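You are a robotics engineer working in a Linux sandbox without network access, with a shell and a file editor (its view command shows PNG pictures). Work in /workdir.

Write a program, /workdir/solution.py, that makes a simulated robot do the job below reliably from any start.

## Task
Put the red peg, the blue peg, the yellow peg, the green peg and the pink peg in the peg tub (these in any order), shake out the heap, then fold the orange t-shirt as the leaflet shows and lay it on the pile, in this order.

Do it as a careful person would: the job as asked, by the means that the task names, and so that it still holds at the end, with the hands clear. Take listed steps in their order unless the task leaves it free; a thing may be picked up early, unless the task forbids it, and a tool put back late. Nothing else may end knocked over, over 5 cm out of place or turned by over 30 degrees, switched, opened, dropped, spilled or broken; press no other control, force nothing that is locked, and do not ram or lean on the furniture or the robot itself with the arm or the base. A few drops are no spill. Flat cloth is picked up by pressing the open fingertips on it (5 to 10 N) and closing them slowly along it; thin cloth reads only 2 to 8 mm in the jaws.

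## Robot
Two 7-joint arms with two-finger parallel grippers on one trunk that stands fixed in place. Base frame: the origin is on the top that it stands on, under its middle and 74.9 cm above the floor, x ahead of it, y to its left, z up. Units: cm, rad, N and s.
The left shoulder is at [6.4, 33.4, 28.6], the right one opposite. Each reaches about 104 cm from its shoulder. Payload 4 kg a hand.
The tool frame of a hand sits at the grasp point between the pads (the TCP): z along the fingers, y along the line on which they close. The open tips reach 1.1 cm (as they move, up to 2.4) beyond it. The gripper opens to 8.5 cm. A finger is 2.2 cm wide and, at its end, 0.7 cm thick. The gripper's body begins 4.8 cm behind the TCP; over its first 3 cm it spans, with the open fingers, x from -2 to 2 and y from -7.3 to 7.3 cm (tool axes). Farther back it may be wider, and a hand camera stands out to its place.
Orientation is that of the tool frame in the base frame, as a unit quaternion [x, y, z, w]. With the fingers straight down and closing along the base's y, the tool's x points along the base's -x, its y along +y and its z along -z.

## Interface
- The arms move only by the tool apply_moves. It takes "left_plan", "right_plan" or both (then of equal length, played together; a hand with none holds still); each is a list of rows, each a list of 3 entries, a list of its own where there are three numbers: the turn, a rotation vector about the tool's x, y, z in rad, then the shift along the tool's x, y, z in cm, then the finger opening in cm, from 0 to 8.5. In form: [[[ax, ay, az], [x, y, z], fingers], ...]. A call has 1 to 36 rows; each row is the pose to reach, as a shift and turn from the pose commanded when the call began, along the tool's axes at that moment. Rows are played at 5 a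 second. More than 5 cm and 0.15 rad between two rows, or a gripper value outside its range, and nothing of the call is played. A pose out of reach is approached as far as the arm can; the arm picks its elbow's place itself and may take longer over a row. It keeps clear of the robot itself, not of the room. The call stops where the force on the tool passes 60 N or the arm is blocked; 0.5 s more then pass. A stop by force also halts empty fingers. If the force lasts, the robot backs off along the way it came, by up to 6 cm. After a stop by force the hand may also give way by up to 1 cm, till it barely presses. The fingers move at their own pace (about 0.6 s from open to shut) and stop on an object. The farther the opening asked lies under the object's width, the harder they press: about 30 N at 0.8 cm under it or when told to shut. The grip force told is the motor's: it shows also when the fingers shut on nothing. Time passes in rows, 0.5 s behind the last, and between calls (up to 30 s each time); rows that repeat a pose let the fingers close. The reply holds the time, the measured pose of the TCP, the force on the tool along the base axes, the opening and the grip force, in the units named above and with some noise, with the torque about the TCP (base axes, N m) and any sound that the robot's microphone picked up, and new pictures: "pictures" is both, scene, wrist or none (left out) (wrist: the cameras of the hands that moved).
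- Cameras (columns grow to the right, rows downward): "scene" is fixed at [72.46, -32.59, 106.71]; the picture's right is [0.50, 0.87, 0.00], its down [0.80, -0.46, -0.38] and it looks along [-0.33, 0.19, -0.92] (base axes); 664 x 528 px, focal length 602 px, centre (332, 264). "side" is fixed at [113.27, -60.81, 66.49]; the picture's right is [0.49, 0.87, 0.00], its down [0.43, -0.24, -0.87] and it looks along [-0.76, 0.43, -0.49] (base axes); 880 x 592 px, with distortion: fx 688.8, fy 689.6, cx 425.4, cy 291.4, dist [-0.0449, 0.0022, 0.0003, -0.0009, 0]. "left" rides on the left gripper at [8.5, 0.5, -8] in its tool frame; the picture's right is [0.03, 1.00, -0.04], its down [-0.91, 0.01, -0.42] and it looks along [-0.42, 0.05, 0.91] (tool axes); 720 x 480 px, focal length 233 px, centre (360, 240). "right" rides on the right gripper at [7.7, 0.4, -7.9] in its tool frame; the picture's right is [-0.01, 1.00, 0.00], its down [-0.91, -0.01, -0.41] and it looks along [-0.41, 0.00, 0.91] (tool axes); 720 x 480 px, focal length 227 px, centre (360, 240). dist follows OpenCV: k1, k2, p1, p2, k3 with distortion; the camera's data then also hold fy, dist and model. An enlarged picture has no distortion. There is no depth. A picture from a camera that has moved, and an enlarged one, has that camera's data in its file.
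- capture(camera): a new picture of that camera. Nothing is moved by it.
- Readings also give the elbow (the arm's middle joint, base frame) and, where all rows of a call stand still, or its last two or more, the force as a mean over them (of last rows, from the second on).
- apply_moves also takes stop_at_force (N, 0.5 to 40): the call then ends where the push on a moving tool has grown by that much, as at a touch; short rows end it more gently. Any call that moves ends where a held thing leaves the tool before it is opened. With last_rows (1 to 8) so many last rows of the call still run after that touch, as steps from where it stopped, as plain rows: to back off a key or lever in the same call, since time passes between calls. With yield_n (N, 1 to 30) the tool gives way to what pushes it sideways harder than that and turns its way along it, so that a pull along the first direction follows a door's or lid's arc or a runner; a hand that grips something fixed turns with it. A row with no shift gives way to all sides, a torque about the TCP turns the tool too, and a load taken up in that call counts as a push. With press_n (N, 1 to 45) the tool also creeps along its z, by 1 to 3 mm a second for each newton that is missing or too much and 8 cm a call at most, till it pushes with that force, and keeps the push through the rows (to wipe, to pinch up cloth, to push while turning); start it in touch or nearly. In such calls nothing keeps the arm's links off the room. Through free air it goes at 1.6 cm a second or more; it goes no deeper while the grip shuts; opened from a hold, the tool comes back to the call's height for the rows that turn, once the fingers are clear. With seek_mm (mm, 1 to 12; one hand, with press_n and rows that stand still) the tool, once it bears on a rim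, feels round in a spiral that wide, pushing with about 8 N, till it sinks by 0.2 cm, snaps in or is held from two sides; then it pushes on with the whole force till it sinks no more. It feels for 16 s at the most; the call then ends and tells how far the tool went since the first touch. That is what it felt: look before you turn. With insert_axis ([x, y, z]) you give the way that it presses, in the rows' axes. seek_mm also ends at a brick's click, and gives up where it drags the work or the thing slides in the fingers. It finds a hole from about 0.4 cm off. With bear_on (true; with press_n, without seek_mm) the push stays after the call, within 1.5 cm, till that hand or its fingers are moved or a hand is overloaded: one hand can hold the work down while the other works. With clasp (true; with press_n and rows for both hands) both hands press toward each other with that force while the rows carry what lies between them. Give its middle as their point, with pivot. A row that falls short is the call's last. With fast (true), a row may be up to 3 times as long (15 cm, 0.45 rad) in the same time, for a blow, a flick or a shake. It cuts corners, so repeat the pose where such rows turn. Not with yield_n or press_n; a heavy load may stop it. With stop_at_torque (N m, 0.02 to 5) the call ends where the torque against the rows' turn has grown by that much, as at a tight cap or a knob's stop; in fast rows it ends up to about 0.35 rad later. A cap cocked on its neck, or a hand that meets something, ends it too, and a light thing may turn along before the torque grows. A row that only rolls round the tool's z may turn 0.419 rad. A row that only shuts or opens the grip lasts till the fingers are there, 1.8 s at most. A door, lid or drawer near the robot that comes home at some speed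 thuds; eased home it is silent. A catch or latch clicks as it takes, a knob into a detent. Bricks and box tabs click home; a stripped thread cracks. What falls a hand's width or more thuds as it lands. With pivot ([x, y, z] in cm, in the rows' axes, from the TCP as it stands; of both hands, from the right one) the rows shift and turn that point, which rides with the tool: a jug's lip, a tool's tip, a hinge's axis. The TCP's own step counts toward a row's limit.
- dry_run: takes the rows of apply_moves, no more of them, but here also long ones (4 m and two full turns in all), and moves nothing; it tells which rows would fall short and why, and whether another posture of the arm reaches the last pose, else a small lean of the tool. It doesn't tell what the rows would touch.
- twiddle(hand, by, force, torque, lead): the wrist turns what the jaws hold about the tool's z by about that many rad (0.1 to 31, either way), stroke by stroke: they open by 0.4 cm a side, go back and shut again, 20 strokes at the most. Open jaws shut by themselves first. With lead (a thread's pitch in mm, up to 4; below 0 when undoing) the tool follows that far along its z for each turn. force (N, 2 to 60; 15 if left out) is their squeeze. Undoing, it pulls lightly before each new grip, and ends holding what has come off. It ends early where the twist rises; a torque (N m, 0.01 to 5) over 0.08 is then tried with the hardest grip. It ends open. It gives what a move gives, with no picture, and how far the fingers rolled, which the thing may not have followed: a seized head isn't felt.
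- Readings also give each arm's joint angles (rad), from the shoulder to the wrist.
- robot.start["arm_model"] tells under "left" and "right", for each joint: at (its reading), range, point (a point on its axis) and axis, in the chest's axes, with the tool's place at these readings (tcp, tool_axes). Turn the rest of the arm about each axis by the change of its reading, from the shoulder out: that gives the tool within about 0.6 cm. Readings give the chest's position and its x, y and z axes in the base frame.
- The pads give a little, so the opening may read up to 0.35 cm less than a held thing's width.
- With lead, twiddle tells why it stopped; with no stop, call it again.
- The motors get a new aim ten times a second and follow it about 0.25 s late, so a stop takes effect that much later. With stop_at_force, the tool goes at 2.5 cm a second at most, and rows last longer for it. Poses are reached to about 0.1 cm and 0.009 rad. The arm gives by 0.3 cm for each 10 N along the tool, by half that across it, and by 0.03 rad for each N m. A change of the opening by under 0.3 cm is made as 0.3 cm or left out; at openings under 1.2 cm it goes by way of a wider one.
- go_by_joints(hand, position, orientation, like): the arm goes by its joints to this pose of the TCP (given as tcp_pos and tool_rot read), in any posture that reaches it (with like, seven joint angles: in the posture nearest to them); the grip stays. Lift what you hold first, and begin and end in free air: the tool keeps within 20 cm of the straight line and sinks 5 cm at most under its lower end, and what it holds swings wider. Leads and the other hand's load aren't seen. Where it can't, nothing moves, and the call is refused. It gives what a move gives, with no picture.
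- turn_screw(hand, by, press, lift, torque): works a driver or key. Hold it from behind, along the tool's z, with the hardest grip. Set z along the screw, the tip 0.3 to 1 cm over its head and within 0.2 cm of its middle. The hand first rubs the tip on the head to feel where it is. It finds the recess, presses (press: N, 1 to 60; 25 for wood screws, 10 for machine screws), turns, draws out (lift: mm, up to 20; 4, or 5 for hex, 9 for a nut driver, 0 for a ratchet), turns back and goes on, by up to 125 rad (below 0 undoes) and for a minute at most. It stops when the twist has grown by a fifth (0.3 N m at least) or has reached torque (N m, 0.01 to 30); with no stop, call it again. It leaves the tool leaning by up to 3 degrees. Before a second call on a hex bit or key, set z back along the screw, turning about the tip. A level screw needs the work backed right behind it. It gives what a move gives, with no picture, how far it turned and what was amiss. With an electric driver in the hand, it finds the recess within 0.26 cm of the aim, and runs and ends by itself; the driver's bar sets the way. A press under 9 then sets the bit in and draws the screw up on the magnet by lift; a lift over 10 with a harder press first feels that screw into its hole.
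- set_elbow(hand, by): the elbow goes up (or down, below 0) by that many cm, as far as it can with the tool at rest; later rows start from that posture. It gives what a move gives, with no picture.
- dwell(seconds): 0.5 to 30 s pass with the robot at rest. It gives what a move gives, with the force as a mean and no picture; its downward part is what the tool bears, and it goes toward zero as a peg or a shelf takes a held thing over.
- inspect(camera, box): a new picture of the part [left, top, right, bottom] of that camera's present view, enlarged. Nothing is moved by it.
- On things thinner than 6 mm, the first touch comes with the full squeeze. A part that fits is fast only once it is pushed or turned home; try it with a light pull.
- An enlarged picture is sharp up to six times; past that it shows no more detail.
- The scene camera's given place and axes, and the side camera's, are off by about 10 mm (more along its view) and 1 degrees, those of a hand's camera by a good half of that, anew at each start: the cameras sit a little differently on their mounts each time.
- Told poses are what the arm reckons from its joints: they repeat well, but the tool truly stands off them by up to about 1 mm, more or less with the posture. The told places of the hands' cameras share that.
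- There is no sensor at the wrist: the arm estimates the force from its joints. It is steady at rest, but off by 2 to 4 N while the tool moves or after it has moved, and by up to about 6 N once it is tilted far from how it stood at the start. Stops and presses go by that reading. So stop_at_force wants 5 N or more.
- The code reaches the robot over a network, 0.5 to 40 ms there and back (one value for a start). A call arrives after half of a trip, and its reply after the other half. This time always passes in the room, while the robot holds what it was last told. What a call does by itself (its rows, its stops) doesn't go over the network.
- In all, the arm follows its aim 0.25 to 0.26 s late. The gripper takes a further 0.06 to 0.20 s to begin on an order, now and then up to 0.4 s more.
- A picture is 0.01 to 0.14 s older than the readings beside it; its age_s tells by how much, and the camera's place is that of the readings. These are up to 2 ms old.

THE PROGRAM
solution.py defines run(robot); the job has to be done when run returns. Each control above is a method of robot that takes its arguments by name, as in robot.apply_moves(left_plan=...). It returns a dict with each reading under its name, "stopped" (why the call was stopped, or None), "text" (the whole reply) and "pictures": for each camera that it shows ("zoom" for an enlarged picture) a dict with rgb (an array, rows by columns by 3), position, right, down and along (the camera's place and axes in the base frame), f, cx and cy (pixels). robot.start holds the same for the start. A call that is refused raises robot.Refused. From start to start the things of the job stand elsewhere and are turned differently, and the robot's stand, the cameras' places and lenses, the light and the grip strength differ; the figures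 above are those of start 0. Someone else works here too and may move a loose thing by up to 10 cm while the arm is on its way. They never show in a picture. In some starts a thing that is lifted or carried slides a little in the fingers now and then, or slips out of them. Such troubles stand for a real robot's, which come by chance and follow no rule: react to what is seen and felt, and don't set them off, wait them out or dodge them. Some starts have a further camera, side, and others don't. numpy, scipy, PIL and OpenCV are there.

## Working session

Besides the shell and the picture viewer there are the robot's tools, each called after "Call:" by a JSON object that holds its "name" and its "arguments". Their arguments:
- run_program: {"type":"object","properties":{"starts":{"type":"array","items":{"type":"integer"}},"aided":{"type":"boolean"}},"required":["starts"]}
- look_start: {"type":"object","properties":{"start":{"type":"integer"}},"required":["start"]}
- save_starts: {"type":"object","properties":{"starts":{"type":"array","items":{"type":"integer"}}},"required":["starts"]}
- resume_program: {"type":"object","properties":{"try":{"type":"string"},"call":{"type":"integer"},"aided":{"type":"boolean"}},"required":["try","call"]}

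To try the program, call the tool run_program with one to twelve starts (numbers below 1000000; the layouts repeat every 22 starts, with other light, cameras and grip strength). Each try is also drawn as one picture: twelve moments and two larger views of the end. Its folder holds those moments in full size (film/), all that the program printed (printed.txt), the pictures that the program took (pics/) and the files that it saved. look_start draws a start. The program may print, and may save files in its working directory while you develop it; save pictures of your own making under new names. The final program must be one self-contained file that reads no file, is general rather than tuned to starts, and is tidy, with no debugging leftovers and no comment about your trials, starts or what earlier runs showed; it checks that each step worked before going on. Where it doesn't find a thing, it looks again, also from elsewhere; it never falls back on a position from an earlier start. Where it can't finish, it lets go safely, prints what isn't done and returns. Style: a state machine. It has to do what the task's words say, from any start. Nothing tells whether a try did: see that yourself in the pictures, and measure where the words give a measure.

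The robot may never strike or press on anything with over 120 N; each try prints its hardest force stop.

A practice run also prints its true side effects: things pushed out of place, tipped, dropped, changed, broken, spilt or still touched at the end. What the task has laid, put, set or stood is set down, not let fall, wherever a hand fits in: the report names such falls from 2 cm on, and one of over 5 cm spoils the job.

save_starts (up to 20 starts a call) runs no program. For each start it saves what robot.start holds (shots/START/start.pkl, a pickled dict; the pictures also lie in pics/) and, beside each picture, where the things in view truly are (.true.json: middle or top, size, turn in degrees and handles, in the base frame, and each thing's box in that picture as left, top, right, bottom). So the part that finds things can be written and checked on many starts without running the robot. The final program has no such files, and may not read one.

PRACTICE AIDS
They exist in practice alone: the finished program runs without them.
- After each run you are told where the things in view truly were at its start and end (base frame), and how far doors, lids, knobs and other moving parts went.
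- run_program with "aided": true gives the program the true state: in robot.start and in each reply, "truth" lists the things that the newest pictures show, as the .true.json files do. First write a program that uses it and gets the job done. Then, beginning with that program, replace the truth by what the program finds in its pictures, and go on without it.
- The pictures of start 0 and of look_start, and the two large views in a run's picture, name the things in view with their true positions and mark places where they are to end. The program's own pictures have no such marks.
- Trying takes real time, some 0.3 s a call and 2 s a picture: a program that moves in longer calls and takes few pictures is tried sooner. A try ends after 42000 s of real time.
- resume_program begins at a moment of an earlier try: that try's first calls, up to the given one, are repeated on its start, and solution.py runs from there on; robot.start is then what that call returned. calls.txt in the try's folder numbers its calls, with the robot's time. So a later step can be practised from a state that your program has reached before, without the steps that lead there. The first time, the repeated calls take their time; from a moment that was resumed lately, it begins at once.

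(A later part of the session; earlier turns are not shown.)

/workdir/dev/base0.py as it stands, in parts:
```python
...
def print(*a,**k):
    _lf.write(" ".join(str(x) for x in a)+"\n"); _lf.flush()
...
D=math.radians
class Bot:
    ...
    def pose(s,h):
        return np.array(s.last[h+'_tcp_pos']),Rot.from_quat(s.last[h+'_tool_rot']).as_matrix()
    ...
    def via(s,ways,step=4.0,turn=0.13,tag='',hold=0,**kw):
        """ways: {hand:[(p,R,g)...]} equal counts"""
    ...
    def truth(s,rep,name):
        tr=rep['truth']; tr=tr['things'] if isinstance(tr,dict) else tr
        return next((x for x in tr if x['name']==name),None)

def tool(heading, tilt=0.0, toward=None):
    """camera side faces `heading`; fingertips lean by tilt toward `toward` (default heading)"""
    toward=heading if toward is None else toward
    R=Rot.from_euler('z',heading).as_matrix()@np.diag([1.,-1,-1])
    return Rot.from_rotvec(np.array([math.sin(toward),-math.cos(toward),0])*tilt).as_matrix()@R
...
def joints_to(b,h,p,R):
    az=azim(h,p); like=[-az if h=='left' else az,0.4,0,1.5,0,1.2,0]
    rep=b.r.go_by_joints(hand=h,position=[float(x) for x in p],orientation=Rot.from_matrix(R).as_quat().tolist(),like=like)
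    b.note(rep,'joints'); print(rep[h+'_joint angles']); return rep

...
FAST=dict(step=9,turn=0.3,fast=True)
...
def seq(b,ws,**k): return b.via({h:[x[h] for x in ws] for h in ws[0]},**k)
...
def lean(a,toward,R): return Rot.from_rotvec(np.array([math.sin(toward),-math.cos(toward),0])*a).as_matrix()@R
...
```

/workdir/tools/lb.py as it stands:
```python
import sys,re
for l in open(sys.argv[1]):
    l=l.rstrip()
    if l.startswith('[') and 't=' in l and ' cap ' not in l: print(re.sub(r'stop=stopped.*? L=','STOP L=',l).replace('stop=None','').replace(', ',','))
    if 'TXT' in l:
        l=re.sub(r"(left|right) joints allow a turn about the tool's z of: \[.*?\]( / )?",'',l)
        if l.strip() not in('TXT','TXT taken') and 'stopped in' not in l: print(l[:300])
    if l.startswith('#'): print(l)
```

```bash
cd /workdir; cat > dev/e17.py <<'E'
def run(robot):
    import os,json
    sid=int(os.getcwd().split('start')[-1])
    b=Bot(robot); H=('left','right'); S={'left':1,'right':-1}
    b.via({h:[([*b.pose(h)[0][:2],max(42,b.pose(h)[0][2])],None,8.5)] for h in H},**FAST)
    for h in sorted(H,key=lambda h:S[h]*b.pose(h)[0][1]): joints_to(b,h,[44,24*S[h],50],tool(0,D(42)))
    b.via({'left':[([60,0,42],tool(D(-25),D(35)),0)],'right':[([76,-25,38],tool(D(10),D(40)),0)]},**FAST)
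    def show():
        rep=robot.capture(camera='right')
        for n in('pile board','folded cream t-shirt','folded blue t-shirt'): print('#',b.truth(rep,n))
        return rep
    rep=show()
    t=b.truth(rep,'folded blue t-shirt') or b.truth(rep,'folded cream t-shirt'); P=np.array(t['centre']); a=D(t['yaw'])
    table=b.truth(rep,'orange t-shirt'); table=min(c[2] for c in table['own_corners'])-0.1 if table else -0.7
    t=b.truth(robot.start,'folding leaflet')
    if t: table=t['foot_top_z'][0]
    print('# table',table)
    l=np.array([math.cos(a),math.sin(a),0]); c=np.array([-l[1],l[0],0]); hl,hc=10.5,13
    Z=np.array([0,0,1.])
    def spot(h,gap,z,sh=np.zeros(3)):
        p=P-l*(hl-3.5)+c*S[h]*(hc+0.7+gap)+sh; p[2]=table
        R=lean(D(45),a,tool(a)) 
        if h=='left': R=tool(a-D(30),D(48))
        return (p+Z*z-R[:,2]*2.3,R,0)
    seq(b,[{h:spot(h,2,12) for h in H},{h:spot(h,2,1.15) for h in H}],hold=1,pictures='wrist')
    sh=np.array([-20,3,0])
    if sid in(3,13,10):
        for g in(1.2,0.9,0.6,0.3,0,-0.3,-0.6):
            seq(b,[{h:spot(h,g,1.15) for h in H}],hold=2,tag=f'gap{g}'); print('#',b.last['left_mean force'],b.last['right_mean force'])
            if (np.array(b.last['left_mean force'])-np.array(b.last['right_mean force']))@c>24: break
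        seq(b,[{h:spot(h,g,1.15,sh) for h in H}],step=2,hold=2,tag='pull',pictures='wrist'); show()
        seq(b,[{h:spot(h,g,1.15) for h in H}],step=2,hold=2,tag='push')
    else:
        seq(b,[{h:spot(h,0.8,1.15) for h in H}],hold=1)
        b.via({h:[(None,None,None,6)] for h in H},press_n=10,clasp=True,tag='clasp')
        b.via({h:[(b.pose(h)[0]+sh,None,None)] for h in H},press_n=10,clasp=True,step=2,hold=2,tag='pull',pictures='wrist'); show()
        b.via({h:[(b.pose(h)[0]-sh,None,None)] for h in H},press_n=10,clasp=True,step=2,hold=2,tag='push')
    seq(b,[{h:spot(h,2,1.3) for h in H},{h:spot(h,2,25) for h in H}],hold=1)
    show()
E
cat dev/base0.py dev/e17.py > solution.py
```

```text
(no output)
```

Call:
{"name": "run_program", "arguments": {"starts": [3,13,0,4], "aided": true}}

```text
start 3: the program ran to its end; ended at 39 s after 18 calls; force stops 0; side effects: none; picture: runs/024_start3/film.png
truly, at the start (base frame, cm): red peg middle [23.1, -24.8, 0.9], turned 99.0 degrees; peg tub inside top [27.5, -12.9, 0.7], turned 5.0 degrees; blue peg middle [15.6, -30.9, 0.0], turned 156.0 degrees; yellow peg middle [33.9, -24.1, 0.9], turned 96.0 degrees; green peg middle [25.8, -34.3, 0.9], turned 89.0 degrees; pink peg middle [18.1, -38.7, 0.2], turned 62.0 degrees; orange t-shirt middle [59.0, -1.0, 2.6], its own corners (two of the hem, then the upper outer ends) [[59.5, -8.9, -0.4], [58.6, -1.7, -0.4], [68.8, 4.0, -0.5], [51.3, -6.5, -0.5]], the middle of its top edge [61.2, 7.4, -0.1], 21% lying open; folding leaflet middle [59.0, 23.3, 12.7], turned 0.0 degrees; peg tub middle [27.5, -12.9, 2.1], turned 5.0 degrees
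truly, at the end (base frame, cm): red peg middle [23.1, -24.8, 0.9], turned 99.0 degrees; peg tub inside top [27.5, -12.9, 0.7], turned 5.0 degrees; blue peg middle [15.6, -30.9, 0.0], turned 156.0 degrees; yellow peg middle [33.9, -24.1, 0.9], turned 96.0 degrees; green peg middle [25.8, -34.3, 0.9], turned 89.0 degrees; pink peg middle [18.1, -38.7, 0.2], turned 62.0 degrees; orange t-shirt middle [53.8, -0.7, 2.0], its own corners (two of the hem, then the upper outer ends) [[58.1, -8.6, -0.4], [56.5, -1.8, -0.4], [63.5, 6.0, -0.5], [49.6, -7.0, -0.5]], the middle of its top edge [56.1, 8.4, 0.3], 20% lying open; folded cream t-shirt middle [94.0, -11.3, 3.4], turned 19.0 degrees; folded blue t-shirt middle [94.2, -11.0, 1.3], turned 16.0 degrees; pile board middle [94.5, -11.2, -0.1], turned 18.0 degrees; folding leaflet middle [59.0, 23.3, 12.7], turned 0.0 degrees

start 13: the program ran to its end; ended at 41 s after 18 calls; force stops 0; side effects: none; picture: runs/024_start13/film.png
truly, at the start (base frame, cm): red peg middle [19.2, -19.5, 1.4], turned 93.0 degrees; peg tub inside top [24.8, -8.1, 1.2], turned -1.0 degrees; blue peg middle [24.6, -19.3, 1.4], turned 87.0 degrees; yellow peg middle [30.0, -20.0, 1.4], turned 90.0 degrees; green peg middle [10.7, -22.5, 0.5], turned -122.0 degrees; pink peg middle [26.4, -32.7, 1.4], turned 157.0 degrees; orange t-shirt middle [53.9, -0.2, 3.1], its own corners (two of the hem, then the upper outer ends) [[55.0, -8.0, 0.0], [53.6, -0.9, 0.0], [63.3, 5.6, 0.0], [46.6, -6.2, 0.0]], the middle of its top edge [55.4, 8.4, 0.4], 21% lying open; folding leaflet middle [51.3, 25.2, 13.2], turned 2.0 degrees; peg board middle [24.6, -18.1, 0.4], turned -1.0 degrees; peg tub middle [24.8, -8.1, 2.6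], turned -1.0 degrees
truly, at the end (base frame, cm): red peg middle [19.2, -19.5, 1.4], turned 93.0 degrees; peg tub inside top [24.8, -8.1, 1.2], turned -1.0 degrees; blue peg middle [24.6, -19.3, 1.4], turned 87.0 degrees; yellow peg middle [30.0, -20.0, 1.4], turned 90.0 degrees; green peg middle [10.7, -22.5, 0.5], turned -122.0 degrees; pink peg middle [26.4, -32.7, 1.4], turned 157.0 degrees; orange t-shirt middle [53.9, -0.2, 3.1], its own corners (two of the hem, then the upper outer ends) [[55.0, -8.0, 0.0], [53.6, -0.9, 0.0], [63.3, 5.6, 0.0], [46.6, -6.2, 0.0]], the middle of its top edge [55.4, 8.4, 0.4], 21% lying open; folded cream t-shirt middle [98.6, -12.9, 3.9], turned 6.0 degrees; folded blue t-shirt middle [99.0, -12.7, 1.8], turned 3.0 degrees; pile board middle [99.1, -13.0, 0.4], turned 4.0 degrees

start 0: the program ran to its end; ended at 32 s after 13 calls; force stops 0; side effects: none; picture: runs/024_start0/film.png
truly, at the start (base frame, cm): red peg middle [23.7, -23.7, 0.6], turned 100.0 degrees; peg tub inside top [27.8, -11.7, 0.4], turned 6.0 degrees; blue peg middle [15.6, -24.2, -0.3], turned -77.0 degrees; yellow peg middle [34.5, -22.8, 0.6], turned 97.0 degrees; green peg middle [16.5, -35.7, -0.3], turned 150.0 degrees; pink peg middle [33.1, -36.8, 0.6], turned 125.0 degrees; orange t-shirt middle [62.1, -2.2, 2.3], its own corners (two of the hem, then the upper outer ends) [[66.6, -8.8, -0.7], [62.1, -3.0, -0.7], [68.0, 7.1, -0.8], [58.3, -10.8, -0.8]], the middle of its top edge [59.8, 6.2, -0.4], 21% lying open; peg tub middle [27.8, -11.7, 1.8], turned 6.0 degrees; folding leaflet middle [51.6, 24.7, 12.4], turned 7.0 degrees; peg board middle [28.9, -21.6, -0.4], turned 6.0 degrees
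truly, at the end (base frame, cm): red peg middle [23.7, -23.7, 0.6], turned 100.0 degrees; peg tub inside top [27.8, -11.7, 0.4], turned 6.0 degrees; blue peg middle [15.6, -24.2, -0.3], turned -77.0 degrees; yellow peg middle [34.5, -22.8, 0.6], turned 97.0 degrees; green peg middle [16.5, -35.7, -0.3], turned 150.0 degrees; pink peg middle [33.1, -36.8, 0.6], turned 125.0 degrees; orange t-shirt middle [56.7, -1.8, 1.7], its own corners (two of the hem, then the upper outer ends) [[63.7, -8.2, -0.7], [59.6, -2.5, -0.7], [62.8, 8.6, -0.7], [56.5, -10.6, -0.8]], the middle of its top edge [54.9, 6.8, 0.0], 20% lying open; folded cream t-shirt middle [95.0, -10.6, 3.1], turned 20.0 degrees; folded blue t-shirt middle [95.2, -10.4, 1.0], turned 17.0 degrees; pile board middle [95.5, -10.5, -0.4], turned 19.0 degrees; folding leaflet middle [51.6, 24.7, 12.4], turned 7.0 degrees

start 4: the program ran to its end; ended at 33 s after 13 calls; force stops 0; side effects: none; picture: runs/024_start4/film.png
truly, at the start (base frame, cm): red peg middle [17.7, -20.1, 1.2], turned 91.0 degrees; peg tub inside top [23.7, -8.9, 1.0], turned -3.0 degrees; blue peg middle [23.1, -20.1, 1.2], turned 85.0 degrees; yellow peg middle [28.5, -21.0, 1.2], turned 88.0 degrees; green peg middle [10.7, -18.5, 0.3], turned 103.0 degrees; pink peg middle [27.5, -34.4, 1.2], turned -128.0 degrees; orange t-shirt middle [63.2, -1.9, 2.9], its own corners (two of the hem, then the upper outer ends) [[63.6, -9.8, -0.2], [62.9, -2.6, -0.2], [73.1, 2.9, -0.2], [55.5, -7.3, -0.2]], the middle of its top edge [65.6, 6.4, 0.2], 21% lying open; peg tub middle [23.7, -8.9, 2.4], turned -3.0 degrees; folding leaflet middle [65.9, 23.3, 12.9], turned 3.0 degrees
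truly, at the end (base frame, cm): red peg middle [17.7, -20.1, 1.2], turned 91.0 degrees; peg tub inside top [23.7, -8.9, 1.0], turned -3.0 degrees; blue peg middle [23.1, -20.1, 1.2], turned 85.0 degrees; yellow peg middle [28.5, -21.0, 1.2], turned 88.0 degrees; green peg middle [10.7, -18.5, 0.3], turned 103.0 degrees; pink peg middle [27.5, -34.4, 1.2], turned -128.0 degrees; orange t-shirt middle [63.2, -1.9, 2.9], its own corners (two of the hem, then the upper outer ends) [[63.6, -9.8, -0.2], [62.9, -2.6, -0.2], [73.1, 2.9, -0.2], [55.5, -7.3, -0.2]], the middle of its top edge [65.6, 6.4, 0.2], 21% lying open; folded cream t-shirt middle [91.8, -24.0, 3.7], turned -28.0 degrees; folded blue t-shirt middle [92.0, -24.6, 1.6], turned -30.0 degrees; pile board middle [92.2, -24.3, 0.1], turned -29.0 degrees; folding leaflet middle [65.9, 23.3, 12.9], turned 3.0 degrees
```

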